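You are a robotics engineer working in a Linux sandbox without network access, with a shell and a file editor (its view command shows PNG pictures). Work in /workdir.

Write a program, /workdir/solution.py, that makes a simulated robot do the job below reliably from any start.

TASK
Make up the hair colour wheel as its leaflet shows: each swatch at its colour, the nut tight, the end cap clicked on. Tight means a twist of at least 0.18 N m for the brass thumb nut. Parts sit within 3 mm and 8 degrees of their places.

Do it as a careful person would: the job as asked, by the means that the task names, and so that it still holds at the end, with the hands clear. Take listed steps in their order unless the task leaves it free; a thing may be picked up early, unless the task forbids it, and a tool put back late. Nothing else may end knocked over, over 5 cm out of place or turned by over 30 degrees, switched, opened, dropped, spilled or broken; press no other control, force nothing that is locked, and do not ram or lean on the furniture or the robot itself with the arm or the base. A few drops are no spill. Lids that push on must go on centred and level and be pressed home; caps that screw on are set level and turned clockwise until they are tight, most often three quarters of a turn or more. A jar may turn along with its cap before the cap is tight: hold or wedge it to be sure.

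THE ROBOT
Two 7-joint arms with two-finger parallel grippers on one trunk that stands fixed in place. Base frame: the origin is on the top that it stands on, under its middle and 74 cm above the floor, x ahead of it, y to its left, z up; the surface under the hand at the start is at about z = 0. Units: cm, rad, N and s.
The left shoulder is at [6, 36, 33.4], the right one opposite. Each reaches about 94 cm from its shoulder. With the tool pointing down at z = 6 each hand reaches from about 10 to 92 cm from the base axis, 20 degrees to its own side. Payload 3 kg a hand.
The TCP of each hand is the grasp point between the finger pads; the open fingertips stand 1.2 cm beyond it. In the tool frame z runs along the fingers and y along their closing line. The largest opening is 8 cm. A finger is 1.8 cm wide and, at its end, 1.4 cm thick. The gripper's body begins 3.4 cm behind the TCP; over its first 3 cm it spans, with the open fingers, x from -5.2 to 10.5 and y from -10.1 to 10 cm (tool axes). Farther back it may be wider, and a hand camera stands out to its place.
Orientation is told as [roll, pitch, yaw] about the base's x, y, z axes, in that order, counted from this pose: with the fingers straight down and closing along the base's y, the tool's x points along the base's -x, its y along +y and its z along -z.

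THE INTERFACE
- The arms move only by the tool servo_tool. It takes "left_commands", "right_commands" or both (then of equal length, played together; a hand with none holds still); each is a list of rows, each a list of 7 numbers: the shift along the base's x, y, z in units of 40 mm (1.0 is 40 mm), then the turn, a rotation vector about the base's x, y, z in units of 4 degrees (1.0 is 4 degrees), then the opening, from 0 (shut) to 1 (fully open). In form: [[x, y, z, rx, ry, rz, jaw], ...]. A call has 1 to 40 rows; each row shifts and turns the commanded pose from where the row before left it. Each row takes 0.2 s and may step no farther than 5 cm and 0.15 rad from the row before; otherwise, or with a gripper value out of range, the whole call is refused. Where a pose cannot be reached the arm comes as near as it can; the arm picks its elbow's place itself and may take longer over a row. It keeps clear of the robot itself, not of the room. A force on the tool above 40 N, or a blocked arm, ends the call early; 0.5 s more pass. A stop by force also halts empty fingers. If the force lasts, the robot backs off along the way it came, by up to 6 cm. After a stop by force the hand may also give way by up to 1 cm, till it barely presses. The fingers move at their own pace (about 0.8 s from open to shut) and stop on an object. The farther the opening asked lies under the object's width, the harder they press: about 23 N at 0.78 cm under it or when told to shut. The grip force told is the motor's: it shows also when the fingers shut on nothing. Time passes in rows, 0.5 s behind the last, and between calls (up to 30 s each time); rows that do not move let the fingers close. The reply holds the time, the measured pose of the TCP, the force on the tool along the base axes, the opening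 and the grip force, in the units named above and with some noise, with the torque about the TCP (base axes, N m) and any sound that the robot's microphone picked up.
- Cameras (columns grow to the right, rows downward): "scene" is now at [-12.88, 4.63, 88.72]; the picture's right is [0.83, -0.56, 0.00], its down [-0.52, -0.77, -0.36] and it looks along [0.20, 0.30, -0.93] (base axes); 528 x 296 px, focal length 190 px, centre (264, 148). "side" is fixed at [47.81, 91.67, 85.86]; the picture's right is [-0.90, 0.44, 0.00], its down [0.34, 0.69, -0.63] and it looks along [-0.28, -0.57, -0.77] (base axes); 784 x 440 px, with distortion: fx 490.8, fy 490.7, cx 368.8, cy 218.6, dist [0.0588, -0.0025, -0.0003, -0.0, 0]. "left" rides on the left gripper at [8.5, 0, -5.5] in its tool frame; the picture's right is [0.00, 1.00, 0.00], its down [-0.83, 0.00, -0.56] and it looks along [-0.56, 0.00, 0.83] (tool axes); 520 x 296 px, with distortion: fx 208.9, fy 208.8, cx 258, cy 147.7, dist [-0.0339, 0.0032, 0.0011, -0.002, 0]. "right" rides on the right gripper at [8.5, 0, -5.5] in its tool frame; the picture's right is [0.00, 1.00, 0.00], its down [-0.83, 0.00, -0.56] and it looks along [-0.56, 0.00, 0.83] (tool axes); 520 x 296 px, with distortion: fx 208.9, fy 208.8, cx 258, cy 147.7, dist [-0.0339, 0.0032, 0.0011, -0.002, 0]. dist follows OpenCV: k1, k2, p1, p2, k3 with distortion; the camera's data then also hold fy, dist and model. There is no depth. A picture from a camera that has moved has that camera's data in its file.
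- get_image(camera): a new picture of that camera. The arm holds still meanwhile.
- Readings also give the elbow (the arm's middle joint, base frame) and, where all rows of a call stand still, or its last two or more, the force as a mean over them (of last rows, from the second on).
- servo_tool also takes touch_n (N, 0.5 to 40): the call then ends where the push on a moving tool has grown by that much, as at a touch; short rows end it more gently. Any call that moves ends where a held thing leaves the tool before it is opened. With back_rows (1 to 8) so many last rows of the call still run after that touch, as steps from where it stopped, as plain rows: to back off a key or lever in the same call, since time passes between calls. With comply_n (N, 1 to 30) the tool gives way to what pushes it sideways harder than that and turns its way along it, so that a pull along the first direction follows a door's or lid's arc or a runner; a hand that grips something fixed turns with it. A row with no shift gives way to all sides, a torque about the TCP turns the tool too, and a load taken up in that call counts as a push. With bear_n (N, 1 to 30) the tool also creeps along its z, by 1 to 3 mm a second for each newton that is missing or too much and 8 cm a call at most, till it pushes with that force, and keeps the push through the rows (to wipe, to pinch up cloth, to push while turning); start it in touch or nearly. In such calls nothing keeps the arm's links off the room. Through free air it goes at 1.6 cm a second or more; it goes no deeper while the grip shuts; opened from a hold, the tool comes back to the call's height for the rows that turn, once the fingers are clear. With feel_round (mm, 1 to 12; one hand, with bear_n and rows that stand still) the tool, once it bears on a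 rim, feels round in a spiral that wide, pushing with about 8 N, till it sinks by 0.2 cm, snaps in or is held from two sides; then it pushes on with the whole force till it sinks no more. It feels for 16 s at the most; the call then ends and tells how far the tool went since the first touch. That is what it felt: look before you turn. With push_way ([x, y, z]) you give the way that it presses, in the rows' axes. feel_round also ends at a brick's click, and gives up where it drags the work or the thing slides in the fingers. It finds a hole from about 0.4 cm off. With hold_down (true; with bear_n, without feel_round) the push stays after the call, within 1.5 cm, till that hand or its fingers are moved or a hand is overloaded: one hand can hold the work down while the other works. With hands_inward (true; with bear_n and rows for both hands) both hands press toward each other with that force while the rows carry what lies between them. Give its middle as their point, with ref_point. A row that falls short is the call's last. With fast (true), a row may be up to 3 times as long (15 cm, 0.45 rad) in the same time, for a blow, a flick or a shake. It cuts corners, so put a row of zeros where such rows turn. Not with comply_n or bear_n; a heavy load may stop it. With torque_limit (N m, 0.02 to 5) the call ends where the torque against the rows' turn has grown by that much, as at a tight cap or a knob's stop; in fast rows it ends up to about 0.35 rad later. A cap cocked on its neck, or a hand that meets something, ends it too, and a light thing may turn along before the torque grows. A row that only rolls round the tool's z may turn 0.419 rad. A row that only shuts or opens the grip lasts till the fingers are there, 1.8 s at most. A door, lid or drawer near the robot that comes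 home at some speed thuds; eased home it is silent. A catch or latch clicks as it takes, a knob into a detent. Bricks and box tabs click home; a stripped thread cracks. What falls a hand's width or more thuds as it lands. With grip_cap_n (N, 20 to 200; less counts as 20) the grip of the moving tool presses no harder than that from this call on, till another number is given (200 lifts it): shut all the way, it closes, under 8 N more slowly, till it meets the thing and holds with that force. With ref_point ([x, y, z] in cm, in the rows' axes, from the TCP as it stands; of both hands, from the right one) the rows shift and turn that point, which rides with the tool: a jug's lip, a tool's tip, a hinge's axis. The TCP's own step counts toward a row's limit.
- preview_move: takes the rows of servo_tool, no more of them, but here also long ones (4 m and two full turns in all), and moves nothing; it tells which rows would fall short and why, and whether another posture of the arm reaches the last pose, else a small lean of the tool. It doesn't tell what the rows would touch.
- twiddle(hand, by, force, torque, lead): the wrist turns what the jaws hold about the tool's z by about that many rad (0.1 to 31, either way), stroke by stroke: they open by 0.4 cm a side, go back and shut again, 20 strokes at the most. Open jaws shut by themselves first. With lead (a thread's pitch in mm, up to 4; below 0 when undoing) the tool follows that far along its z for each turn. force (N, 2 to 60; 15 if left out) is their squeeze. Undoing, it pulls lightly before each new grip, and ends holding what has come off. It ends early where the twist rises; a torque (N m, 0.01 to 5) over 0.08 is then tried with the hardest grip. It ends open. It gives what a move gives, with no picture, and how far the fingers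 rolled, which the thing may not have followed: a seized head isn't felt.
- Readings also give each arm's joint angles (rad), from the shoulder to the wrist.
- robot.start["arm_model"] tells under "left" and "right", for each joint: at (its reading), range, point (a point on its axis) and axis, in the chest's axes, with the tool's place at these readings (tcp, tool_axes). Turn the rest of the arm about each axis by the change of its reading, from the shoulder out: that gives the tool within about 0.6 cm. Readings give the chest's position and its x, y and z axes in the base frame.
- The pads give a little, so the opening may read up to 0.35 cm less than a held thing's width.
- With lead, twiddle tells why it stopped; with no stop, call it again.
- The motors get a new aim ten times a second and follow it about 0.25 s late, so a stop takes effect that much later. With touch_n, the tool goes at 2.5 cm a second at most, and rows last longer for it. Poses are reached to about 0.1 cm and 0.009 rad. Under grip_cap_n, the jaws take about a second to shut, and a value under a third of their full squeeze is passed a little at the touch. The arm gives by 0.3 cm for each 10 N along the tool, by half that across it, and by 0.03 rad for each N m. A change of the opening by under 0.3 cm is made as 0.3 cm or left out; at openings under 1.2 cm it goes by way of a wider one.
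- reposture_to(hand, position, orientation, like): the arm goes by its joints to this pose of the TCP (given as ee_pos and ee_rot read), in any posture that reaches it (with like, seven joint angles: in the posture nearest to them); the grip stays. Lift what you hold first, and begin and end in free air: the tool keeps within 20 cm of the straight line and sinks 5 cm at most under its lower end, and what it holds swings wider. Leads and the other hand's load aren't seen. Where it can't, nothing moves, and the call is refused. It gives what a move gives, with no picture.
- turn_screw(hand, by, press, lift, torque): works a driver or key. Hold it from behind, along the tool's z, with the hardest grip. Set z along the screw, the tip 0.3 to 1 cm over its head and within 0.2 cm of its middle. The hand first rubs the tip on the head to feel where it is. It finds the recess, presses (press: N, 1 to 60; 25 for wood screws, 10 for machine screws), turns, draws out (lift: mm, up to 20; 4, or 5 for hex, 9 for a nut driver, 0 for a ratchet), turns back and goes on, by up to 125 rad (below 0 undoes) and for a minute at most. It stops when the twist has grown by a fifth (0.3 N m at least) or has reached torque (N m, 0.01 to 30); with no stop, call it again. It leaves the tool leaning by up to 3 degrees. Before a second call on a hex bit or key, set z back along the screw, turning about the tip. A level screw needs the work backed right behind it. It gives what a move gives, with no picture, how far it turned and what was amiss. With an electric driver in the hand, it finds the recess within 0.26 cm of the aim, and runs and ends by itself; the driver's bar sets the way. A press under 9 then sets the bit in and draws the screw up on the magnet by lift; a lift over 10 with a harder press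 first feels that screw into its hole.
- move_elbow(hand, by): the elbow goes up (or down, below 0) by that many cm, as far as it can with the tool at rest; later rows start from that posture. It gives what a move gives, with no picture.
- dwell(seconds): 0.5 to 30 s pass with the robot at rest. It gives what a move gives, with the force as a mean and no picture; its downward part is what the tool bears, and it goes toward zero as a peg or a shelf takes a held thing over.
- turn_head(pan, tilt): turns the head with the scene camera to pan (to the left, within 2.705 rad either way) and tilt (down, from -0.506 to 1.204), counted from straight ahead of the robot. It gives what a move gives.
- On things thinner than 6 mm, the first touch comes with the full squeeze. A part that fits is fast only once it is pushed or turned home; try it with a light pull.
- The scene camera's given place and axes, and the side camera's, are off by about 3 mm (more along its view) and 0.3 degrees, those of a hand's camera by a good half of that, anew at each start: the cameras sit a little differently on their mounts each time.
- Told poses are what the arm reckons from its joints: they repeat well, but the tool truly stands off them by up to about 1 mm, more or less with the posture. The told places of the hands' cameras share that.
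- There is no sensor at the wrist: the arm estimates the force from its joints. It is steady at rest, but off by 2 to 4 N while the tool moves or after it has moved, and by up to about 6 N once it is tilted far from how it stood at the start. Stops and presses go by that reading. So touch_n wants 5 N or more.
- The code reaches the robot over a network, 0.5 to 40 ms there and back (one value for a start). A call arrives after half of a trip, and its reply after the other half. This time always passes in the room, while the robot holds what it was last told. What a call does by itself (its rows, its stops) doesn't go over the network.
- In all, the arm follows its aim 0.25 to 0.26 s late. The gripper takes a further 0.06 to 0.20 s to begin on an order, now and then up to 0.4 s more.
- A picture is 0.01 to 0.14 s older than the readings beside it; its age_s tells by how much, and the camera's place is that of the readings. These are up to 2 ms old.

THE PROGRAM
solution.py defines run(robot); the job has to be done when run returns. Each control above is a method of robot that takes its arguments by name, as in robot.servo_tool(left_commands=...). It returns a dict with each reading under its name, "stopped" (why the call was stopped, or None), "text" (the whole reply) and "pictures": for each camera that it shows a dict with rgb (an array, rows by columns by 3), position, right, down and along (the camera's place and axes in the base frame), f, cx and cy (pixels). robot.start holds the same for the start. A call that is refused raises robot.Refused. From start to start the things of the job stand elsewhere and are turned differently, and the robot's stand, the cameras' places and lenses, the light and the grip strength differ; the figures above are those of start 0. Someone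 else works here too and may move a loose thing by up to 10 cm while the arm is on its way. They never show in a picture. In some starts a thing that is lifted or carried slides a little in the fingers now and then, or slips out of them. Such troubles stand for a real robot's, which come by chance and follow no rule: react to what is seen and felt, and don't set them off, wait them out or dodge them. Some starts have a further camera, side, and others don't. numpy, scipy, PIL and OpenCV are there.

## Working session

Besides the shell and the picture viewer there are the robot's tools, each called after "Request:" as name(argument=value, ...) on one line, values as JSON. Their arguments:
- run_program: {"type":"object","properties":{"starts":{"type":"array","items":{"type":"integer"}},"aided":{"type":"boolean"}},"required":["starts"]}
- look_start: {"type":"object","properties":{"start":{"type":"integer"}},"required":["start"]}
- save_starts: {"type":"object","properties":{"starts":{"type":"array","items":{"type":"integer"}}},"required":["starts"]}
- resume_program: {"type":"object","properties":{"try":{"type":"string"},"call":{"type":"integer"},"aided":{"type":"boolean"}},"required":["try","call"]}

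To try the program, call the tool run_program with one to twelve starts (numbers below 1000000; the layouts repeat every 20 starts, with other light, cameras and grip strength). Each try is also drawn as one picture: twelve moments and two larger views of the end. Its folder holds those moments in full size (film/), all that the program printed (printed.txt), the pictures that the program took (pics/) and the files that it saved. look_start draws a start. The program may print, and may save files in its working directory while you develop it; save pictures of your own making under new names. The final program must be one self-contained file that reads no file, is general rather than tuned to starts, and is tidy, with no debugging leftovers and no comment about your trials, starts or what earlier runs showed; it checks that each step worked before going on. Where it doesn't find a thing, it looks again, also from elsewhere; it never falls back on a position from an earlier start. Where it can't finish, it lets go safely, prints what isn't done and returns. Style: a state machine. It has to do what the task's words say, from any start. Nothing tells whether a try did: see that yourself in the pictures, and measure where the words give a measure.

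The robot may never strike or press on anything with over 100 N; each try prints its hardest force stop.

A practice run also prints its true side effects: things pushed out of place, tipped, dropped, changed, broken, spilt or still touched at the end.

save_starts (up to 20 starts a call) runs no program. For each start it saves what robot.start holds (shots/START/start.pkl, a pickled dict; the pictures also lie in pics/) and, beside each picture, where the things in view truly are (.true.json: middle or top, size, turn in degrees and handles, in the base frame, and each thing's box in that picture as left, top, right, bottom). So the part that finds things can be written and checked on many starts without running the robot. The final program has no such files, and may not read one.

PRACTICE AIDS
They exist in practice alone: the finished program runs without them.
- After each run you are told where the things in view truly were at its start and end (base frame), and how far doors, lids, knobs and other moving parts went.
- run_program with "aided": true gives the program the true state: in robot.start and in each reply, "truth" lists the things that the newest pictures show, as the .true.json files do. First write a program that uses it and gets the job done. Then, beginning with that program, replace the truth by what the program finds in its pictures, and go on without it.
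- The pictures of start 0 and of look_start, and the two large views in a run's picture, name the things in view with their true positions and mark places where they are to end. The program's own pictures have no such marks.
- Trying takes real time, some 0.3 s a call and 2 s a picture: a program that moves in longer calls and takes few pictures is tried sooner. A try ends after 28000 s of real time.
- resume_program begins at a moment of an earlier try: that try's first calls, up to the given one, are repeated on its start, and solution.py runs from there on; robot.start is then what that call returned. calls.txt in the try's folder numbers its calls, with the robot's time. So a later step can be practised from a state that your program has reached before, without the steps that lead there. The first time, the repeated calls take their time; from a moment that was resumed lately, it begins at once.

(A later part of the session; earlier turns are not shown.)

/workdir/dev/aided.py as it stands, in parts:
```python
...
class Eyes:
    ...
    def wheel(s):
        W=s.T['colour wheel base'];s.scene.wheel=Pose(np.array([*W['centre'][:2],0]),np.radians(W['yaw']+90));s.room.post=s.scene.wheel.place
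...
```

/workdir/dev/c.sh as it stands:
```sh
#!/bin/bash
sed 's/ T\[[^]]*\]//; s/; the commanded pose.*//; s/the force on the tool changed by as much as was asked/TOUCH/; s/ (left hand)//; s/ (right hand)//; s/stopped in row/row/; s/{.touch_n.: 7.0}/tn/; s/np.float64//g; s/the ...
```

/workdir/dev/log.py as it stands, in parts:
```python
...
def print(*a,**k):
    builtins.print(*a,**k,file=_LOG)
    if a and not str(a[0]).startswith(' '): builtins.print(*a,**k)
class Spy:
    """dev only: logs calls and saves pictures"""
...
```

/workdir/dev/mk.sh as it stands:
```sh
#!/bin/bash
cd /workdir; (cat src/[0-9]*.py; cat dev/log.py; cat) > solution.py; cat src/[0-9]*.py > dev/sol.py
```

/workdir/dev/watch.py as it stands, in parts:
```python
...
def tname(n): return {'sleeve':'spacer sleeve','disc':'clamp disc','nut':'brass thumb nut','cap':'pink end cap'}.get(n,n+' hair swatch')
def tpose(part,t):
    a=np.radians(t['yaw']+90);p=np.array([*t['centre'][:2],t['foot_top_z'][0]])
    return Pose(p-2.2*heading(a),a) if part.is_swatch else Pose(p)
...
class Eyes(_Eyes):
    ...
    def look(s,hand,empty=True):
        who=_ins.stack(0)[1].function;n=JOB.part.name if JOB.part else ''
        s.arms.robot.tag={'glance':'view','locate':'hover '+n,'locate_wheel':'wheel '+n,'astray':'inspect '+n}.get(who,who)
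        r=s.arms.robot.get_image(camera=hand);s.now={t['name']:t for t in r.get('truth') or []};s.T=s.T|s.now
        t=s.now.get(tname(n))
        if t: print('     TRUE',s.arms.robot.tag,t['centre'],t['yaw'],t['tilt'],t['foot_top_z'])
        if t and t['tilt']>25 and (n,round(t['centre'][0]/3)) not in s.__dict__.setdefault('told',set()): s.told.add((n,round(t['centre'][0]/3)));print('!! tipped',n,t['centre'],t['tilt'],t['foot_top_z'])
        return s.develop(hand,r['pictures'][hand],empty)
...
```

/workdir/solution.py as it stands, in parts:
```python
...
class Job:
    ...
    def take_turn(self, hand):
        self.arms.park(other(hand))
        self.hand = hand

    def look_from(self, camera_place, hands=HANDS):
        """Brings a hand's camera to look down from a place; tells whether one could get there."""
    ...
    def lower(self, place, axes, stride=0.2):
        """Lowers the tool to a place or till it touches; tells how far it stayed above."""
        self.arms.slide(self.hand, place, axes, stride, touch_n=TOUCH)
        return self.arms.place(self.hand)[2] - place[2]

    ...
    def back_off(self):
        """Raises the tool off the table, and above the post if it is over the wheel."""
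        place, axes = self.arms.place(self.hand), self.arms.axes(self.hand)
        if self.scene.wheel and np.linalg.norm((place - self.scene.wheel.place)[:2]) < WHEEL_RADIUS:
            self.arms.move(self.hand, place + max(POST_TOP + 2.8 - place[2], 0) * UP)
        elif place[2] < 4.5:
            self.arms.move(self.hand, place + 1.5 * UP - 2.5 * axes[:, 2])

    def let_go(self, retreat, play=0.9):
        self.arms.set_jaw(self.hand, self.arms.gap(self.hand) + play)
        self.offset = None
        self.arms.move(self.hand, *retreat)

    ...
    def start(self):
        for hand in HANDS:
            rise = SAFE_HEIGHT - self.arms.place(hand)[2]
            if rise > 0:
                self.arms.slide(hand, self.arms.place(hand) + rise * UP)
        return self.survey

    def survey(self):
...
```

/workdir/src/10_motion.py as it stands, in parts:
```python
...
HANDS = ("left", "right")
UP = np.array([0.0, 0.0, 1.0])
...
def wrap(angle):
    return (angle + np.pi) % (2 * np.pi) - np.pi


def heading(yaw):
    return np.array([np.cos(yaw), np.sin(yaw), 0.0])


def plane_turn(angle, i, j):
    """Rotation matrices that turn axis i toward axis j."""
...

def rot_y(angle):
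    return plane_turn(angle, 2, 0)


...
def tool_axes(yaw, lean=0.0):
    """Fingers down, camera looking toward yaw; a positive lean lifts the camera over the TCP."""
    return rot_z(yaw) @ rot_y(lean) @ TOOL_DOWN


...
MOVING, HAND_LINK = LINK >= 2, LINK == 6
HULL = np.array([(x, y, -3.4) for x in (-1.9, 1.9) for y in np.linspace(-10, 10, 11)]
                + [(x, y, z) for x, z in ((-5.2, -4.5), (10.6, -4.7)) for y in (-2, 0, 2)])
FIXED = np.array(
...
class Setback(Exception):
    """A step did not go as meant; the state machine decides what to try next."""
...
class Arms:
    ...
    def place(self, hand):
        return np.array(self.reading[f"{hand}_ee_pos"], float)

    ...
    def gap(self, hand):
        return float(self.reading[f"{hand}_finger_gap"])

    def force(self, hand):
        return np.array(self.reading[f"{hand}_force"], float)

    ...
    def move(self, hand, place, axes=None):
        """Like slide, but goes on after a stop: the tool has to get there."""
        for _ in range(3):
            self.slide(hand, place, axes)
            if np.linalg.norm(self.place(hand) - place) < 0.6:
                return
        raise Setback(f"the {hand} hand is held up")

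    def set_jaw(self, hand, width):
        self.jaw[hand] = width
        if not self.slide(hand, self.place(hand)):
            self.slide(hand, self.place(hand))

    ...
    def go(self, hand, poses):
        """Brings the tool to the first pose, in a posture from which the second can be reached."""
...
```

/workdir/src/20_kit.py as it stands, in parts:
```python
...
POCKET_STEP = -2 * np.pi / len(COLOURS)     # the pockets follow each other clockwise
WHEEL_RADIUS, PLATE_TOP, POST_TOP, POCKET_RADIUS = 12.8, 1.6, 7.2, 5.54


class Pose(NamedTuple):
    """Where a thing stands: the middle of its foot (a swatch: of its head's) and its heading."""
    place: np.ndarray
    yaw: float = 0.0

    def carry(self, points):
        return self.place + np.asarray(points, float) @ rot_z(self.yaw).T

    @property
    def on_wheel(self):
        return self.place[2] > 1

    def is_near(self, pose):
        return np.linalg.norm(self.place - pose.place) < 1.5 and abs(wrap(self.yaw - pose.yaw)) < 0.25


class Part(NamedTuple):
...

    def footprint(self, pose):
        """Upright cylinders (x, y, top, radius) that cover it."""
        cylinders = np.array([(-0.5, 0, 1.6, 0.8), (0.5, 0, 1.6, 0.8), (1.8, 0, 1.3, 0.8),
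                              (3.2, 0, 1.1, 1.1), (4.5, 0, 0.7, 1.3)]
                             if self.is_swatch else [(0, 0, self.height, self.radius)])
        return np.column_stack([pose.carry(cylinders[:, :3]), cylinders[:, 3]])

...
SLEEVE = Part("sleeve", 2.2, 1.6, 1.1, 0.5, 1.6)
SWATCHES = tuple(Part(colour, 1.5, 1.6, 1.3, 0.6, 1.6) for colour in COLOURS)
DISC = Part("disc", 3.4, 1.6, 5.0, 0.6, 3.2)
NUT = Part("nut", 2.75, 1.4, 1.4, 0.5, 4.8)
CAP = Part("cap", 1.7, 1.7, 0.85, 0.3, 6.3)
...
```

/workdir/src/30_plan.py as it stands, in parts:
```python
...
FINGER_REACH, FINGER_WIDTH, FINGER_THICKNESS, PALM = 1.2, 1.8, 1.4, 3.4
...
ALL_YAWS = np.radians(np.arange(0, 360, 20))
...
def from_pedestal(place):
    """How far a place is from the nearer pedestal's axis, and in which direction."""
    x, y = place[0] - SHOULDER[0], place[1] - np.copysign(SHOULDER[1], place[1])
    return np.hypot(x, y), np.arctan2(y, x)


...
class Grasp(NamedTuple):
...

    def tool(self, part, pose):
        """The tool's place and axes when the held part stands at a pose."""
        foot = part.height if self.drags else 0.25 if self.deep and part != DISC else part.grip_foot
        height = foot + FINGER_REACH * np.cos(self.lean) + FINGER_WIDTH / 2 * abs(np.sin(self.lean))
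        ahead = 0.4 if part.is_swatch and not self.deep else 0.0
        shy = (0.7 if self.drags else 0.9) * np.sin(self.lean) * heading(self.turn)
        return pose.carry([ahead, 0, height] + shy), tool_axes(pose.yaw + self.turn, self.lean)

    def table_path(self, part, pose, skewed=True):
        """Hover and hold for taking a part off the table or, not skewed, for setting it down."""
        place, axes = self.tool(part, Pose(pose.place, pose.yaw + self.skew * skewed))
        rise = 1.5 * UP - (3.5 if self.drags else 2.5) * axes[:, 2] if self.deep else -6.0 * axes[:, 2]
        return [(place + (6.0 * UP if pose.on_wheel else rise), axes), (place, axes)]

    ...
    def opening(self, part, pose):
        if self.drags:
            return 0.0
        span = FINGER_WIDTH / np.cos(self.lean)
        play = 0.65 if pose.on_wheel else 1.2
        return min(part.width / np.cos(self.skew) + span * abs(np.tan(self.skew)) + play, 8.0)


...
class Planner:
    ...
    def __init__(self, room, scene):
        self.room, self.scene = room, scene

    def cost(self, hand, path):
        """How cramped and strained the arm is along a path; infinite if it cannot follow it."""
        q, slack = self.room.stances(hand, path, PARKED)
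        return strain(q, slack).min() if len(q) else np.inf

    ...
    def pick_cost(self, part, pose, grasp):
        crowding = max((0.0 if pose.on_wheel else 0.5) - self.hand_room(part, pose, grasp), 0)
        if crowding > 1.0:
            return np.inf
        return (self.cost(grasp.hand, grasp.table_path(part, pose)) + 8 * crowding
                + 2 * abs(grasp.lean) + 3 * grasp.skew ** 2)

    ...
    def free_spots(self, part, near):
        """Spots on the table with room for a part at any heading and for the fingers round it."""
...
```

View /workdir/a.png

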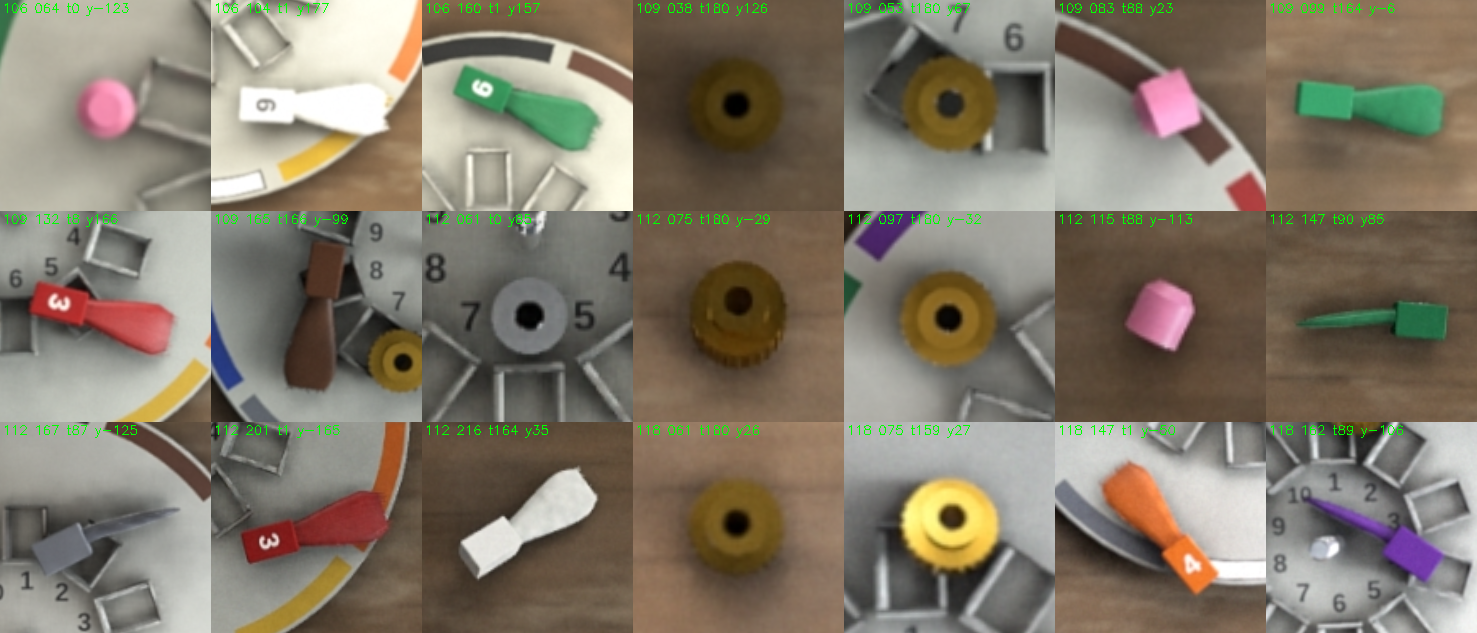

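```bash
cd /workdir; cp -r src src_v1; cp solution.py fallback_v1.py; python - <<'E'
import re
def sub(f,a,b,n=1):
    s=open(f).read();assert s.count(a)>=1,(f,a);assert n==0 or s.count(a)==n,(f,a,s.count(a));open(f,'w').write(s.replace(a,b))
f='src/10_motion.py'
sub(f,'''def rot_y(angle):''','''def rot_x(angle):
    return plane_turn(angle, 1, 2)


def rot_y(angle):''')
sub(f,'''HULL = np.array([(x, y, -3.4) for x in (-1.9, 1.9) for y in np.linspace(-10, 10, 11)]
                + [(x, y, z) for x, z in ((-5.2, -4.5), (10.6, -4.7)) for y in (-2, 0, 2)])''',
'''HULL = np.array([(x, y, -3.4) for x in (-1.9, 1.9) for y in np.linspace(-10, 10, 11)]
                + [(x, y, z) for x, z in ((-5.2, -4.5), (8.0, -4.7), (10.6, -4.7)) for y in (-2, 0, 2)])''')
f='src/20_kit.py'
sub(f,'''    yaw: float = 0.0

    def carry''','''    yaw: float = 0.0
    roll: int = 0   # by how many quarter turns about its heading it has tipped over

    def carry''')
sub(f,'''        return np.linalg.norm(self.place - pose.place) < 1.5 and abs(wrap(self.yaw - pose.yaw)) < 0.25''',
'''        return (np.linalg.norm(self.place - pose.place) < 1.5 and abs(wrap(self.yaw - pose.yaw)) < 0.25
                and self.roll == pose.roll)''')
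sub(f,'''    def footprint(self, pose):''','''    def tipped(self, points, roll):
        """Where some points of it come to be when it tips over and rests on the table."""
        pitch, height = SWATCH_RESTS[roll] if self.is_swatch else (0, self.radius if roll % 2 else self.height / 2)
        return (points - self.height / 2 * UP) @ (rot_y(pitch) @ rot_x(roll * np.pi / 2)).T + height * UP

    def footprint(self, pose):''')
sub(f,'''POCKET_RADIUS = 12.8, 1.6, 7.2, 5.54
''','''POCKET_RADIUS = 12.8, 1.6, 7.2, 5.54
SWATCH_LENGTH, HAIR_REACH = 6.8, 5.6
# A swatch's pitch and the height of its head's middle: upright, on a side, on its back, on the other side.
SWATCH_RESTS = ((0, 0.8), (-0.09, 0.83), (0.28, 1.1), (-0.09, 0.83))
''')
f='src/30_plan.py'
sub(f,'''    def tool(self, part, pose):
        """The tool's place and axes when the held part stands at a pose."""
        foot = part.height if self.drags else 0.25 if self.deep and part != DISC else part.grip_foot
        height = foot + FINGER_REACH * np.cos(self.lean) + FINGER_WIDTH / 2 * abs(np.sin(self.lean))
        ahead = 0.4 if part.is_swatch and not self.deep else 0.0
        shy = (0.7 if self.drags else 0.9) * np.sin(self.lean) * heading(self.turn)
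        return pose.carry([ahead, 0, height] + shy), tool_axes(pose.yaw + self.turn, self.lean)
''','''    def is_lengthwise(self, part):
        return part.is_swatch and not self.drags and abs(np.sin(self.turn)) > 0.5

    def width(self, part):
        return SWATCH_LENGTH if self.is_lengthwise(part) else part.width

    def tool(self, part, pose):
        """The tool's place and axes when the held part stands at a pose."""
        ahead = 0.4 if part.is_swatch and not self.deep and not pose.on_wheel else 0.0
        core = (2.2, 0, 0.45) if self.is_lengthwise(part) else (ahead, 0, 0.95 if part == NUT else 0.8)
        x, y, z = part.tipped(np.array(core), pose.roll)
        foot = part.height if self.drags else max(z - 0.7, 0.22) if self.deep and part != DISC else part.grip_foot
        height = foot + FINGER_REACH * np.cos(self.lean) + FINGER_WIDTH / 2 * abs(np.sin(self.lean))
        shy = (0.7 if self.drags else 0.9) * np.sin(self.lean) * heading(self.turn)
        return pose.carry([x, y, height] + shy), tool_axes(pose.yaw + self.turn, self.lean)
''')
sub(f,"return min(part.width / np.cos(self.skew)","return min(self.width(part) / np.cos(self.skew)")
E
cat > dev/roll.py <<'E'
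def run(robot):
    global JOB
    JOB=J=Job.__new__(Job);JOB.part=None;JOB.__init__(Spy(robot))
    J.start();J.survey();A=J.arms;W=J.scene.wheel.place;P=J.planner;out=[]
    LO,HI=np.radians([-30,51])
    def truth(p,pose):
        J.look_from((np.clip(pose.place[0],16,38),pose.place[1],26),[J.hand]);J.eyes.look(J.hand)
        t=J.eyes.now.get(tname(p.name));out.append(f"{p.name} r{pose.roll} tilt{t['tilt']} d{np.round(np.array(t['centre'][:2])-pose.carry([2.2*p.is_swatch,0,0])[:2],1)}")
        print('     LIE',p.name,pose.roll,round(np.degrees(pose.yaw)),t)
        return t
    def views(p,pose):
        for yaw in np.radians([20,110,200,290]):
            ax=tool_axes(yaw,-.1);path=[(pose.place+(1.8)*UP-6*ax[:,2],ax)]*2
            if P.cost(J.hand,path)<4:
                A.go(J.hand,path);A.robot.tag=f'lie {p.name} {pose.roll} {pose.yaw:.3f}';A.robot.get_image(camera=J.hand)
    def pairs(p,pose,way):
        if way==0: return [(Grasp(h,t,a,0,True),Grasp(h,t+np.pi,b,0,True)) for h in HANDS for t,a,b in((0,LO,HI),(np.pi,HI,LO))]
        return [(Grasp(h,s*np.pi/2,a,0,True),Grasp(h,s*np.pi/2,b,0,True)) for h in HANDS for s in(-1,1) for a,b in[(LO,HI) if -s*way>0 else (HI,LO)]]
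    def result(pose,way):
        return Pose(pose.carry([3,0,0]),pose.yaw+np.pi,0) if way==0 else pose._replace(roll=(pose.roll+way)%4)
    def best(p,pose,way):
        return min((P.pick_cost(p,pose,g)+P.pick_cost(p,result(pose,way),r),g,r) for g,r in pairs(p,pose,way))
    def take(p,pose,g):
        J.take_turn(g.hand);A.set_jaw(J.hand,g.opening(p,pose));hover,(pl,ax)=g.table_path(p,pose);A.go(J.hand,[hover,(pl,ax)])
        A.robot.tag=f'lie {p.name} {pose.roll} {pose.yaw:.3f}';A.robot.get_image(camera=J.hand)
        way=(hover[0]-pl)/(hover[0][2]-pl[2]);J.lower(pl+1.6*way,ax,.5);e=J.lower(pl,ax,.25);A.set_jaw(J.hand,0);A.move(J.hand,*hover)
        out.append(f'[l{np.degrees(g.lean):.0f} e{e:.1f} g{A.gap(J.hand)}]')
    def stage(p,pose,way):
        for spot in P.free_spots(p,W+[0,30*np.sign(-W[1]),0])[:120:4]:
            for yaw in ALL_YAWS[::2]:
                q=Pose(spot,yaw,pose.roll)
                if best(p,q,way)[0]<9:
                    c,g=min((P.pick_cost(p,pose,g)+P.pick_cost(p,q,g),g) for h in HANDS for t in((0,np.pi) if p.is_swatch else(np.pi/2,-np.pi/2)) for g in[Grasp(h,t,0,0,True)])
                    if c<9:
                        take(p,pose,g);hover,(pl,ax)=g.table_path(p,q);A.go(J.hand,[hover,(pl,ax)]);J.lower(pl,ax,.4);J.let_go(hover);return q
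        raise Setback('no stage')
    def roll(p,pose,way):
        if best(p,pose,way)[0]>12: pose=stage(p,pose,way)
        c,g,r=best(p,pose,way);q=result(pose,way);take(p,pose,g)
        hover,(pl,ax)=r.table_path(p,q)
        if way==0:
            A.move(J.hand,A.place(J.hand)+3*UP)
            u=heading(pose.yaw);top=pl-6*u+5.0*UP
            A.go(J.hand,[(top+1.5*UP,ax),(pl,ax)]);e=J.lower(top-1*UP,ax,.1);top=A.place(J.hand);h=top[2]-pl[2];out.append(f'h{h:.1f}')
            for b in np.radians(np.arange(10,91,10)):
                J.lower(top+6*np.sin(b)*u-h*(1-np.cos(b))*UP,ax,.3);out.append(f'{A.force(J.hand)[2]:.0f}')
        else:
            A.go(J.hand,[hover,(pl,ax)]);J.lower(pl+.9*UP,ax,.4);e=J.lower(pl-.2*UP,ax,.1);out.append(f'e{e-.2:.2f}')
        A.set_jaw(J.hand,min(A.gap(J.hand)+.9,8));A.move(J.hand,*hover);A.set_jaw(J.hand,8)
        t=truth(p,q)
        if p.is_swatch:
            a=np.radians(t['yaw']+90);a=a if np.cos(a-q.yaw)>0 else a+np.pi
            q=Pose(np.array([*t['centre'][:2],0])-2.2*heading(a),a,q.roll)
        else: q=q._replace(place=np.array([*t['centre'][:2],0]))
        if abs(t['tilt']-(0,90,180,90)[q.roll])>25: raise Setback('wrong lie')
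        J.scene.loose[p]=q;views(p,q);return q
    sw=sorted(SWATCHES,key=lambda p:-from_pedestal(J.scene.loose[p].place)[0])
    for p,ways in ((sw[0],(1,1,0)),(sw[1],(-1,1)),(sw[2],(1,1,1,1)),(NUT,(1,1,-1,-1)),(CAP,(1,1,-1,-1)),(SLEEVE,(1,-1))):
        J.part=p;out=[]
        try:
            pose=tpose(p,J.eyes.T[tname(p.name)])
            for w in ways: pose=roll(p,pose,w)
        except Setback as e:
            out.append(str(e)[:60]);A.set_jaw(J.hand,8);J.back_off()
        print(' '.join(out))
E
cat dev/watch.py dev/roll.py | dev/mk.sh
```

```text
(no output)
```

Request:
run_program(starts=[7,14], aided=true)

```text
start 7: the program ran to its end; ended at 197 s after 89 calls; force stops 1, the hardest at 40 N; side effects: none; picture: runs/035_start7/film.png
truly, at the start (base frame, cm): colour wheel base middle [31.0, 25.5, 3.6], turned -90.0 degrees; black hair swatch middle [25.4, 3.4, 0.8], turned -100.0 degrees; brown hair swatch middle [36.5, 46.1, 0.8], turned 169.0 degrees; red hair swatch middle [33.7, 0.5, 0.8], turned -160.0 degrees; orange hair swatch middle [22.2, 43.9, 0.8], turned 75.0 degrees; gold hair swatch middle [17.6, -7.1, 0.8], turned -169.0 degrees; white hair swatch middle [20.5, 63.9, 0.8], turned -125.0 degrees; grey hair swatch middle [6.1, 13.6, 0.8], turned 78.0 degrees; blue hair swatch middle [24.4, 55.9, 0.8], turned -45.0 degrees; green hair swatch middle [35.6, 58.1, 0.8], turned 70.0 degrees; purple hair swatch middle [34.3, 8.6, 0.8], turned 104.0 degrees; spacer sleeve middle [49.6, 53.8, 0.8], turned 96.0 degrees; clamp disc middle [6.3, -20.0, 0.8], turned -116.0 degrees; brass thumb nut middle [29.0, -15.4, 0.7], turned -143.0 degrees; pink end cap middle [13.7, 67.4, 0.9], turned 129.0 degrees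; wheel leaflet middle [57.5, 21.1, 13.3], turned -84.0 degrees
truly, at the end (base frame, cm): colour wheel base middle [31.0, 25.5, 3.6], turned -90.0 degrees; black hair swatch middle [25.4, 3.4, 0.8], turned -100.0 degrees; brown hair swatch middle [36.5, 46.1, 0.8], turned 169.0 degrees; red hair swatch middle [33.6, -7.0, 0.8], turned -154.0 degrees; orange hair swatch middle [22.2, 43.9, 0.8], turned 75.0 degrees; gold hair swatch middle [17.6, -7.1, 0.8], turned -169.0 degrees; white hair swatch middle [20.5, 63.9, 0.8], turned -125.0 degrees; grey hair swatch middle [6.1, 13.6, 0.8], turned 78.0 degrees; blue hair swatch middle [24.4, 55.9, 0.8], turned -45.0 degrees; green hair swatch middle [34.0, 56.3, 0.8], turned 96.0 degrees; purple hair swatch middle [34.3, 8.6, 0.8], turned 104.0 degrees; spacer sleeve middle [49.6, 53.8, 0.8], turned 96.0 degrees; clamp disc middle [6.3, -20.0, 0.8], turned -116.0 degrees; brass thumb nut middle [25.3, -14.4, 0.7], turned -16.0 degrees; pink end cap middle [8.9, 67.7, 0.8], turned 160.0 degrees
[l51 e0.0 g0.0] e-0.21 red r1 tilt1 d[-0.1 -7.5] wrong lie
no stage
[l51 e-0.0 g2.29] the left arm was stopped on its way: stopped (left hand): th
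!! tipped nut [25.3, -14.4, 0.7] 180 [0.0, 1.4]
[l-30 e0.0 g0.0] e-0.16 nut r1 tilt180 d[-3.7  1. ] wrong lie
[l51 e-0.1 g1.57] the left arm was stopped on its way: stopped (left hand): th
no stage

start 14: the program ran to its end; ended at 472 s after 254 calls; force stops 0; side effects: none; picture: runs/035_start14/film.png
truly, at the start (base frame, cm): colour wheel base middle [29.3, 24.7, 3.6], turned 180.0 degrees; black hair swatch middle [32.7, 4.9, 0.8], turned 8.0 degrees; brown hair swatch middle [34.9, 42.9, 0.8], turned -131.0 degrees; red hair swatch middle [36.7, -6.6, 0.8], turned -98.0 degrees; orange hair swatch middle [18.7, 46.3, 0.8], turned -93.0 degrees; gold hair swatch middle [13.7, 2.8, 0.8], turned -26.0 degrees; white hair swatch middle [26.0, 60.6, 0.8], turned 92.0 degrees; grey hair swatch middle [24.9, 5.7, 0.8], turned -70.0 degrees; blue hair swatch middle [8.0, 51.2, 0.8], turned -15.0 degrees; green hair swatch middle [41.4, 56.0, 0.8], turned 10.0 degrees; purple hair swatch middle [40.4, 7.4, 0.8], turned -73.0 degrees; spacer sleeve middle [27.7, 56.1, 0.8], turned 102.0 degrees; clamp disc middle [52.4, -10.8, 0.8], turned 161.0 degrees; brass thumb nut middle [14.6, -7.7, 0.7], turned -152.0 degrees; pink end cap middle [35.1, 70.5, 0.9], turned -141.0 degrees; wheel leaflet middle [57.3, 29.0, 13.3], turned -86.0 degrees
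truly, at the end (base frame, cm): colour wheel base middle [29.3, 24.7, 3.6], turned 180.0 degrees; black hair swatch middle [32.7, 4.9, 0.8], turned 8.0 degrees; brown hair swatch middle [34.9, 42.9, 0.8], turned -131.0 degrees; red hair swatch middle [38.0, -5.3, 3.4], turned -6.0 degrees; orange hair swatch middle [18.7, 46.3, 0.8], turned -93.0 degrees; gold hair swatch middle [13.7, 2.8, 0.8], turned -26.0 degrees; white hair swatch middle [26.0, 60.6, 0.8], turned 92.0 degrees; grey hair swatch middle [24.9, 5.7, 0.8], turned -70.0 degrees; blue hair swatch middle [8.0, 51.2, 0.8], turned -15.0 degrees; green hair swatch middle [41.4, 56.0, 0.8], turned 10.0 degrees; purple hair swatch middle [40.4, 7.4, 0.8], turned -73.0 degrees; spacer sleeve middle [27.8, 56.0, 0.8], turned 113.0 degrees; clamp disc middle [52.4, -10.8, 0.8], turned 161.0 degrees; brass thumb nut middle [14.6, -7.7, 0.7], turned -152.0 degrees; pink end cap middle [35.3, 71.2, 0.9], turned -155.0 degrees; wheel leaflet middle [57.3, 29.0, 13.3], turned -86.0 degrees
no stage
no stage
!! tipped red [39.0, -6.0, 1.0] 90 [-0.5, 2.6]
[l51 e0.0 g2.27] e1.38 red r1 tilt90 d[2.3 0.6] [l51 e0.0 g0.64] e2.73 red r2 tilt90 d[-1.   0.7] wrong lie
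no stage
!! tipped cap [35.3, 70.6, 0.8] 88 [-0.3, 2.0]
[l51 e-0.0 g1.57] e0.15 cap r1 tilt88 d[0.2 0.1] [l51 e0.1 g1.57] e0.06 cap r2 tilt180 d[0.  0.2] [l-30 e-0.0 g1.57] e-0.17 cap r1 tilt88 d[0.  0.2] [l-30 e-0.1 g1.57] e-0.11 cap r0 tilt0 d[0.  0.2]
!! tipped sleeve [27.8, 56.1, 1.0] 90 [-0.4, 2.5]
[l-30 e0.0 g2.04] e0.01 sleeve r1 tilt90 d[0.1 0. ] [l51 e0.0 g1.96] e0.05 sleeve r0 tilt0 d[ 0.  -0.1]
```

```bash
cd /workdir; grep -n "" runs/035_start14/log.txt | sed -n '28,75p' | dev/c.sh; ls runs/035_start14/film
```

```text
28:  #26 t78.8 repos r  p[44.45,-6.78,33.44] r[-0.04,0.071,0.693] F[1.5,-1.5,-2.2] g8.01 dq 0.05 
29:  #27 t80.8 repos r  p[37.04,-4.01,4.75] r[-0.007,0.892,1.426] F[0.7,-0.4,-0.7] g8.01 dq 0.01 
30:  #28 pic right lie red 0 -0.140
31:  #29 t82.2 servo r tn p[36.94,-4.88,3.31] r[0.012,0.888,1.44] F[1.6,-1.3,0.1] g8.01 
32:  #30 t84.3 servo r tn p[36.79,-5.92,1.7] r[-0.002,0.89,1.43] F[-0.1,-0.8,-0.4] g8.01 
33:  #31 t85.9 servo r  p[36.74,-5.56,2.3] r[-0.014,0.89,1.419] F[-4.2,2.2,18.2] g2.27 
34:  #32 t86.8 servo r  p[37.03,-4.31,4.1] r[0.005,0.888,1.435] F[1.1,-1.9,-2.7] g2.27 
35:  #33 t87.5 servo r  p[37.11,-4.0,4.69] r[0.005,0.89,1.435] F[0.8,-1.9,-2.5] g2.27 
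36:  #34 t90.3 repos r  p[34.22,3.18,13.31] r[-0.085,-0.178,1.951] F[0.6,0.1,-0.6] g2.27 dq 0.02 
37:  #35 t92.0 repos r  p[36.39,-8.27,5.4] r[-0.002,-0.525,1.428] F[1.8,2.2,-0.9] g2.27 dq 0.03 
38:  #36 t94.2 servo r tn p[36.68,-7.34,3.13] r[-0.002,-0.525,1.428] F[1.2,0.0,1.1] g2.27 row 8: TOUCH
39:  #37 t95.8 servo r tn p[36.67,-7.3,3.09] r[0.0,-0.52,1.435] F[1.4,-1.1,2.2] g2.27 row 6: TOUCH
40:  #38 t96.8 servo r  p[36.62,-7.31,3.09] r[0.0,-0.52,1.435] F[2.0,-0.9,-0.2] g3.16 
41:  #39 t97.7 servo r  p[36.41,-8.27,5.37] r[0.005,-0.525,1.433] F[1.6,-0.4,-0.2] g3.16 
42:  #40 t98.8 servo r  p[36.41,-8.29,5.36] r[0.005,-0.525,1.433] F[2.0,-0.4,0.3] g8.01 
43:  #41 t100.5 repos r  p[37.03,-5.61,8.36] r[0.044,-0.115,1.808] F[0.9,-1.1,-0.7] g8.01 dq 0.01 
44:  #42 t102.4 repos r  p[34.45,-1.42,17.15] r[-0.002,0.489,1.565] F[0.3,-1.8,-2.5] g8.01 dq 0.03 
45:  #43 pic right truth
46:     TRUE truth [39.0, -6.0, 1.0] -7.0 90 [-0.5, 2.6]
47:!! tipped red [39.0, -6.0, 1.0] 90 [-0.5, 2.6]
48:     LIE red 1 -8 {'name': 'red hair swatch', 'centre': [39.0, -6.0, 1.0], 'size': [2.5, 6.8, 1.6], 'yaw': -7.0, 'tilt': 90, 'foot_top_z': [-0.5, 2.6]}
49:  #44 t104.4 repos r  p[38.68,-4.03,7.75] r[-0.004,-0.099,0.349] F[0.9,1.5,1.5] g8.01 dq 0.01 
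50:  #45 pic right lie red 1 4.590
51:  #46 t107.5 repos r  p[39.44,-4.37,7.77] r[0.002,-0.098,1.918] F[0.5,-0.2,-0.6] g8.01 dq 0.03 
52:  #47 pic right lie red 1 4.590
53:  #48 t110.3 repos r  p[39.78,-3.64,7.73] r[0.002,-0.099,-2.791] F[-0.5,-0.5,-0.2] g8.01 dq 0.03 
54:  #49 pic right lie red 1 4.590
55:  #50 t112.0 repos r  p[31.04,4.83,8.12] r[-0.025,-0.08,-1.504] F[0.9,-1.1,-0.4] g8.01 dq 0.01 
56:  #51 t114.0 repos r  p[39.06,-3.26,7.78] r[-0.002,-0.101,-1.22] F[0.8,1.2,-0.6] g8.01 dq 0.01 
57:  #52 pic right lie red 1 4.590
58:  #53 t115.1 servo r  p[39.05,-3.24,7.78] r[-0.002,-0.103,-1.222] F[0.7,1.5,-0.4] g8.01 
59:  #54 t118.7 repos r  p[49.52,-16.1,11.19] r[0.293,-0.028,2.093] F[-0.7,1.0,-0.8] g8.01 dq 0.01 
60:  #55 t122.1 repos r  p[41.62,-6.32,4.75] r[0.004,0.888,-0.117] F[0.3,-1.5,-0.2] g8.01 dq 0.02 
61:  #56 pic right lie red 1 4.590
62:  #57 t123.4 servo r tn p[40.62,-6.18,3.29] r[0.003,0.89,-0.119] F[0.8,-1.7,-1.3] g8.01 
63:  #58 t125.6 servo r tn p[39.71,-6.09,1.69] r[-0.003,0.894,-0.129] F[1.3,-2.8,0.6] g8.01 
64:  #59 t126.9 servo r  p[39.7,-6.1,1.68] r[-0.003,0.894,-0.129] F[1.1,-2.8,0.6] g0.64 
65:  #60 t127.8 servo r  p[41.6,-6.35,4.7] r[-0.002,0.89,-0.122] F[-0.8,0.4,-2.9] g0.64 
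66:  #61 t130.7 repos r  p[30.39,23.3,31.06] r[0.378,-0.197,0.152] F[1.8,-1.9,-1.8] g0.64 dq 0.05 
67:  #62 t132.8 repos r  p[37.29,-5.79,5.41] r[-0.002,-0.522,-0.124] F[1.1,0.8,0.0] g0.64 dq 0.01 
68:  #63 t134.2 servo r tn p[37.65,-5.85,4.43] r[0.0,-0.522,-0.124] F[1.2,0.4,1.3] g0.64 row 4: TOUCH
69:  #64 t135.7 servo r tn p[37.74,-5.84,4.44] r[-0.002,-0.522,-0.124] F[0.1,-1.1,0.8] g0.64 row 5: TOUCH
70:  #65 t137.2 servo r  p[37.74,-5.84,4.44] r[-0.002,-0.522,-0.124] F[0.4,-1.1,-0.4] g1.54 
71:  #66 t137.9 servo r  p[37.28,-5.77,5.37] r[0.0,-0.522,-0.122] F[1.2,-0.9,-1.2] g1.54 
72:  #67 t139.2 servo r  p[37.26,-5.81,5.35] r[0.005,-0.527,-0.119] F[2.9,-0.9,0.0] g8.01 
73:  #68 t141.0 repos r  p[46.71,-3.22,11.14] r[-0.072,-0.135,0.106] F[-0.1,-1.6,-1.5] g8.01 dq 0.05 
74:  #69 t143.0 repos r  p[37.98,1.05,17.19] r[0.002,0.487,1.569] F[-0.2,-1.3,-2.5] g8.01 dq 0.02 
75:  #70 pic right truth
00_0s.png
01_19s.png
02_58s.png
03_86s.png
04_110s.png
05_133s.png
06_195s.png
07_233s.png
08_288s.png
09_337s.png
10_419s.png
11_472s.png
```

View /workdir/runs/035_start14/film.png

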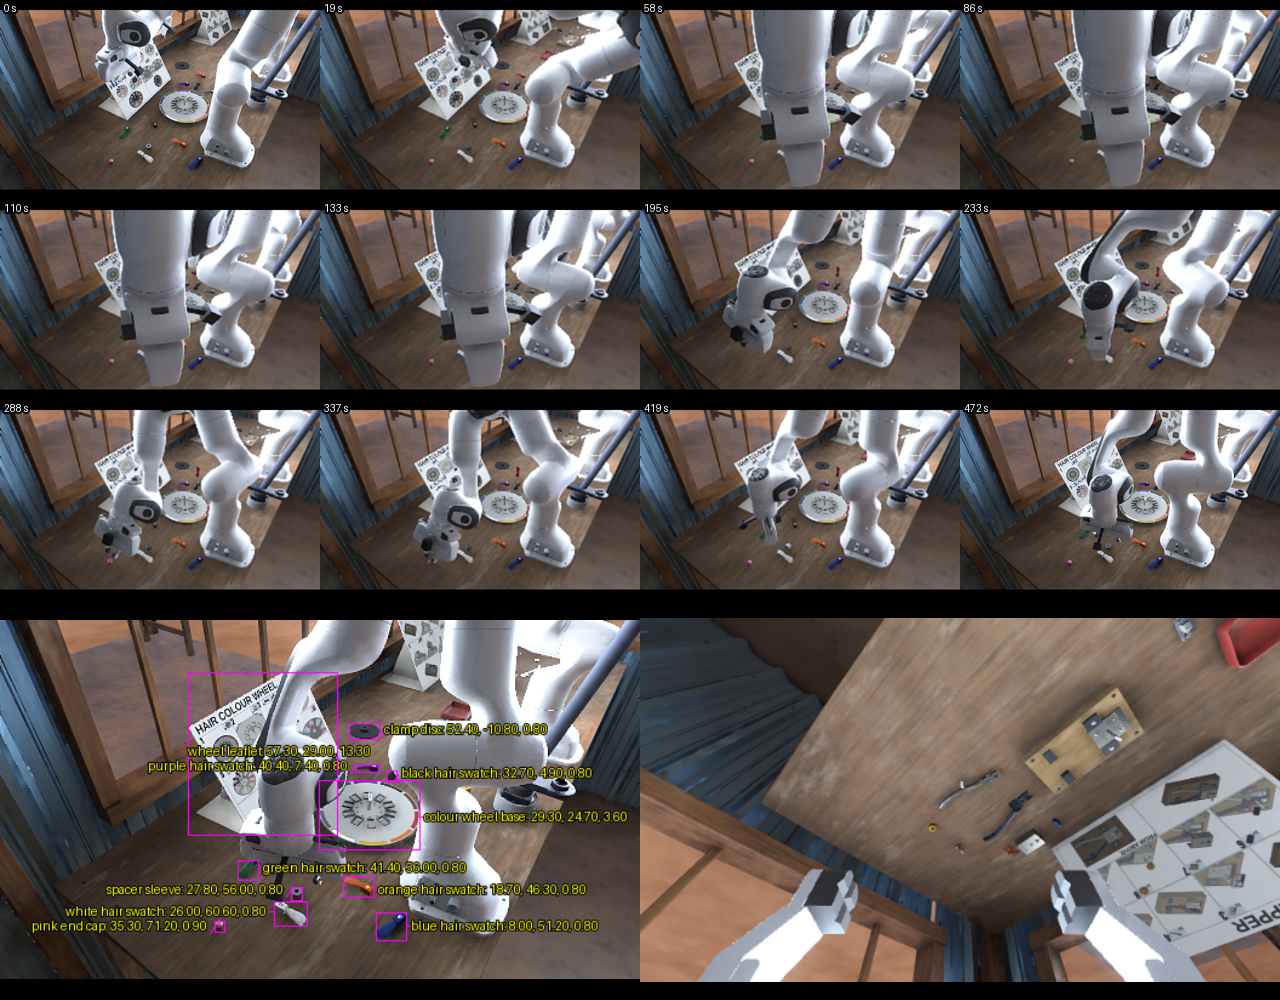

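```bash
cd /workdir; grep -n "" runs/035_start7/log.txt | sed -n '25,120p' | grep -v "repos" | dev/c.sh | cut -c1-170; grep "stopped\|LIMIT" runs/035_start7/log.txt | dev/c.sh '' 300
```

```text
25:  #25 t45.7 servo r tn p[35.25,1.04,3.31] r[0.004,0.89,0.349] F[-1.0,3.3,0.4] g8.0 
26:  #26 t48.6 servo r tn p[34.29,0.79,1.7] r[-0.005,0.888,0.347] F[-1.4,3.4,1.2] g8.0 
27:  #27 t50.1 servo r  p[34.32,0.82,1.69] r[-0.005,0.888,0.347] F[-1.1,2.8,0.9] g0.0 
28:  #28 t51.0 servo r  p[36.22,1.35,4.82] r[-0.005,0.886,0.348] F[-1.4,4.2,-1.1] g0.0 
31:  #31 t57.6 servo r tn p[33.3,0.29,2.68] r[-0.005,-0.519,0.351] F[1.0,1.1,2.5] g0.0 
32:  #32 t60.5 servo r tn p[33.25,0.32,1.5] r[0.0,-0.525,0.347] F[1.4,1.9,3.4] g0.0 
33:  #33 t61.5 servo r  p[33.25,0.33,1.5] r[0.0,-0.525,0.347] F[1.5,2.1,2.6] g0.99 
34:  #34 t62.6 servo r  p[32.15,-0.06,5.27] r[0.002,-0.525,0.347] F[3.0,0.2,1.0] g0.99 
35:  #35 t64.0 servo r  p[32.19,-0.07,5.3] r[0.009,-0.522,0.349] F[3.0,-0.2,1.2] g7.97 
38:  #38 pic right truth
39:     TRUE truth [33.6, -7.0, 0.8] -154.0 1 [0.0, 1.6]
40:     LIE red 1 -70 {'name': 'red hair swatch', 'centre': [33.6, -7.0, 0.8], 'size': [2.5, 6.8, 1.6], 'yaw': -154.0, 'tilt': 1, 'foot_top_z': [0.0, 1.6]}
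41:  #39 t68.5 servo r  p[32.95,7.51,17.17] r[0.0,0.487,1.569] F[2.6,2.3,-0.8] g7.97 
42:[l51 e0.0 g0.0] e-0.21 red r1 tilt1 d[-0.1 -7.5] wrong lie
43:  #40 t84.3 servo r  p[32.95,7.51,17.18] r[0.0,0.487,1.569] F[2.6,2.3,-0.8] g7.97 
44:no stage
48:  #44 t93.3 servo l  p[4.78,80.72,42.48] r[-0.005,0.004,0.803] F[-1.2,0.0,-1.3] g8.0 
51:  #47 pic left lie green 0 2.793
52:  #48 t99.6 servo l tn p[34.98,56.54,3.24] r[-0.002,0.889,-1.918] F[2.2,-0.2,1.8] g8.0 
53:  #49 t101.8 servo l tn p[35.4,57.42,1.63] r[0.0,0.888,-1.925] F[0.8,-0.1,0.6] g8.0 
54:  #50 t102.9 servo l  p[35.87,57.36,2.66] r[-0.028,0.904,-1.948] F[0.0,-0.1,4.6] g3.19 row 1: LIMIT 40 N (the readings are from after the stop)
55:  #51 t103.8 servo l  p[35.9,57.43,2.69] r[-0.017,0.907,-1.939] F[-2.0,0.6,8.0] g2.29 
56:  #52 t104.8 servo l  p[34.73,55.57,4.55] r[0.002,0.886,-1.916] F[0.1,0.1,0.0] g2.29 
58:  #54 t108.0 servo l  p[37.3,56.86,6.28] r[-0.108,0.601,-1.782] F[-0.7,1.3,0.9] g8.0 
59:[l51 e-0.0 g2.29] the left arm was stopped on its way: stopped: th
60:  #55 t109.6 servo l  p[37.3,56.86,6.27] r[-0.108,0.601,-1.782] F[-0.5,1.2,0.8] g4.0 
65:  #60 pic left lie nut 0 0.000
66:  #61 t121.0 servo l tn p[28.88,-14.46,3.33] r[0.0,-0.524,-1.573] F[-2.9,-1.7,-2.6] g4.0 
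67:  #62 t122.9 servo l tn p[29.06,-14.92,1.74] r[0.0,-0.522,-1.573] F[-1.6,-1.0,-1.4] g4.0 
68:  #63 t124.0 servo l  p[29.07,-14.92,1.74] r[0.002,-0.523,-1.573] F[-1.5,-0.9,-1.3] g2.67 
69:  #64 t125.2 servo l  p[29.04,-13.67,5.43] r[0.001,-0.522,-1.571] F[-2.5,-1.6,-2.8] g0.0 row 2: the held thing left the tool
73:  #68 t134.1 servo l tn p[28.93,-16.13,2.65] r[0.002,0.894,-1.568] F[-0.1,1.1,0.6] g0.0 
74:  #69 t137.0 servo l tn p[29.1,-16.11,1.54] r[0.002,0.894,-1.568] F[-1.2,1.6,3.9] g0.0 
75:  #70 t138.0 servo l  p[29.02,-16.15,1.55] r[-0.007,0.887,-1.574] F[-2.4,1.0,3.5] g0.96 
76:  #71 t138.9 servo l  p[29.09,-18.0,4.61] r[0.002,0.894,-1.566] F[0.4,1.4,0.8] g0.99 
77:  #72 t140.6 servo l  p[29.12,-17.99,4.64] r[0.002,0.894,-1.569] F[0.7,1.7,1.1] g8.0 
80:  #75 pic left truth
81:     TRUE truth [25.3, -14.4, 0.7] -16.0 180 [0.0, 1.4]
82:!! tipped nut [25.3, -14.4, 0.7] 180 [0.0, 1.4]
83:     LIE nut 1 0 {'name': 'brass thumb nut', 'centre': [25.3, -14.4, 0.7], 'size': [2.8, 2.8, 1.4], 'yaw': -16.0, 'tilt': 180, 'foot_top_z': [0.0, 1.4]}
84:  #76 t146.2 servo l  p[28.92,-10.47,17.18] r[0.002,0.483,1.572] F[-1.8,-1.2,-3.0] g8.0 
85:[l-30 e0.0 g0.0] e-0.16 nut r1 tilt180 d[-3.7  1. ] wrong lie
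86:  #77 t147.5 servo l  p[28.99,-10.46,17.16] r[0.002,0.483,1.572] F[-2.1,-0.9,-1.6] g2.84 
89:  #80 pic left lie cap 0 0.000
90:  #81 t154.5 servo l tn p[13.83,69.17,3.36] r[-0.002,0.892,1.567] F[-2.4,-1.9,-2.6] g2.84 
91:  #82 t156.8 servo l tn p[13.72,68.04,1.6] r[-0.002,0.892,1.569] F[-2.7,-1.5,-2.8] g2.84 
92:  #83 t157.9 servo l  p[13.74,68.08,1.66] r[0.009,0.887,1.578] F[-2.5,-1.6,-2.7] g1.57 
93:  #84 t158.9 servo l  p[13.61,70.02,4.71] r[-0.002,0.892,1.569] F[-2.7,-2.8,-3.2] g1.57 
97:  #88 t166.3 servo l  p[10.24,66.98,5.8] r[-0.03,-0.204,1.398] F[0.1,-1.1,-0.9] g7.95 
98:[l51 e-0.1 g1.57] the left arm was stopped on its way: stopped: th
99:  #89 t196.7 servo l  p[10.24,66.98,5.8] r[-0.03,-0.204,1.398] F[0.0,-1.3,-1.0] g7.95 
100:no stage
  #50 t102.9 servo l  p[35.87,57.36,2.66] r[-0.028,0.904,-1.948] F[0.0,-0.1,4.6] g3.19 row 1: LIMIT 40 N (the readings are from after the stop)
  #53 t106.5 repos l  p[37.3,56.88,6.28] r[-0.111,0.594,-1.784] F[0.1,1.6,0.0] g0.0 dq 0.81 stopped: the held thing left the tool
[l51 e-0.0 g2.29] the left arm was stopped on its way: stopped: th
  #64 t125.2 servo l  p[29.04,-13.67,5.43] r[0.001,-0.522,-1.571] F[-2.5,-1.6,-2.8] g0.0 row 2: the held thing left the tool
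  #87 t164.9 repos l  p[10.24,67.0,5.8] r[-0.028,-0.204,1.396] F[-0.1,-1.1,-0.9] g0.0 dq 0.28 stopped: the held thing left the tool
[l51 e-0.1 g1.57] the left arm was stopped on its way: stopped: th
```

```bash
cd /workdir; for d in runs/03[0-2]* runs/034*; do echo "$d: $(grep -h '^[a-z]*: ' $d/printed.txt | grep -v Done | cut -c1-48 | sed 's/the [a-z]* arm was stopped on its way.*/DROP/; s/it is not in the fingers.*/DROP2/' | tr '\n' ';')"; done; grep -h -B3 "held thing left" runs/03[0-2]*/log.txt | grep "^  #" | dev/c.sh | sed 's/ r\[[^]]*\] F\[[^]]*\]//' | cut -c1-120
```

```text
runs/030_start18: gold: it does not sit in its place;gold: it does not sit in its place;gold: DROP2;gold: it does not sit in its place;gold: it does not sit in its place;gold: it does not sit in its place;gold: it does not sit in its place;gold: it does not sit in its place;cap: it has moved;
runs/030_start2: orange: it has moved;orange: it does not sit in its place;orange: it does not sit in its place;orange: it does not sit in its place;orange: it does not sit in its place;orange: it does not sit in its place;orange: it does not sit in its place;orange: it does not sit in its place;orange: it does not sit in its place;
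runs/030_start4: sleeve: it does not sit in its place;black: no clear way for the right arm;black: it does not sit in its place;orange: DROP;orange: it has moved;
runs/030_start6: sleeve: it has moved;nut: it has moved;
runs/031_start0: brown: it does not go into its pocket;blue: the arm cannot get there in this posture;blue: the arm cannot get there in this posture;
runs/031_start1: black: it does not sit in its place;black: DROP;red: it does not go into its pocket;gold: DROP2;
runs/031_start11: 
runs/031_start12: 
runs/031_start3: black: it does not go into its pocket;brown: DROP2;gold: it does not go into its pocket;nut: it has moved;nut: it does not come tight;
runs/031_start5: sleeve: it has moved;sleeve: DROP;
runs/031_start7: purple: DROP2;purple: DROP;disc: it has moved;
runs/031_start9: sleeve: it has moved;orange: it does not go into its pocket;gold: it does not sit in its place;blue: it does not go into its pocket;
runs/032_start100: 
runs/032_start101: orange: it has slid in the fingers;grey: it has slid in the fingers;
runs/032_start103: brown: it has moved;brown: it has moved;nut: it has moved;
runs/032_start105: sleeve: it is not where it was;sleeve: DROP;sleeve: it is not where it was;sleeve: the fingers met something on their way d;sleeve: the fingers met something on their way d;sleeve: the fingers met something on their way d;sleeve: the fingers met something on their way d;sleeve: the fingers met something on their way d;sleeve: the fingers met something on their way d;
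runs/034_start122: 
runs/034_start127: brown: it has slid in the fingers;disc: it has moved;
runs/034_start133: white: DROP;blue: it has slid in the fingers;disc: DROP2;nut: it is not where it was;nut: DROP;nut: it does not come tight;
runs/034_start134: brown: it has slid in the fingers;white: DROP2;
  #116 t184.7 servo l {'touch_n': 5} p[30.27,35.52,3.87] g1.41 
  #117 t186.0 servo l tn p[30.27,35.53,3.61] g1.41 
  #118 t187.5 servo l  p[30.32,35.53,3.54] g2.14 
  #119 t188.2 servo l  p[30.24,35.51,5.97] g2.04 row 2: the held thing left the tool
  #139 t212.0 servo l {'touch_n': 5} p[37.18,29.26,4.03] g1.41 
  #140 t213.4 servo l tn p[37.17,29.26,3.79] g1.41 
  #141 t214.8 servo l  p[37.07,29.36,3.66] g2.15 
  #142 t215.6 servo l  p[37.14,29.28,6.08] g2.04 row 2: the held thing left the tool
  #358 t532.9 servo l {'touch_n': 5} p[37.02,36.73,4.04] g1.41 row 7: TOUCH
  #359 t534.2 servo l tn p[37.02,36.76,3.72] g1.41 
  #360 t535.7 servo l  p[37.0,36.76,3.62] g2.15 
  #361 t536.4 servo l  p[36.99,36.77,6.06] g2.04 row 2: the held thing left the tool
  #108 t164.3 servo l tn p[40.62,37.35,3.51] g2.11 row 7: TOUCH
  #109 t165.2 servo l  p[40.62,37.36,3.51] g1.44 
  #110 t166.3 servo l  p[40.49,37.29,9.41] g1.44 
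  #111 t167.7 repos l  p[42.49,42.15,10.88] g0.0 dq 0.81 stopped: the held thing left the tool
  #45 t70.7 servo l tn p[22.91,69.9,1.72] g3.44 
  #46 t71.8 servo l  p[22.92,69.9,1.72] g1.96 
  #47 t73.0 servo l  p[22.87,69.86,7.7] g1.96 
  #48 t74.9 repos l  p[38.73,67.99,20.89] g0.0 dq 0.97 heard: thud | stopped: the held thing left the tool
  #259 t375.4 servo l tn p[37.82,-0.3,1.97] g2.81 
  #260 t376.6 servo l  p[37.81,-0.3,1.96] g1.42 
  #261 t377.7 servo l  p[36.95,0.32,7.84] g1.42 
  #262 t380.0 repos l  p[39.77,6.92,13.59] g0.0 dq 0.73 heard: thud | stopped: the held thing left the tool
  #36 reposture_to REFUSED it found no way there; nothing moved {'position': [21.93, 58.58, 15.78], 'orientation': [-0.0
  #37 t71.1 repos l  p[8.36,60.66,11.74] g1.94 dq 0.15 
  #38 t73.0 repos l  p[21.95,58.59,15.83] g1.94 dq 0.06 
  #39 t75.9 repos l  p[28.58,33.87,9.73] g0.0 dq 0.06 stopped: the held thing left the tool
```

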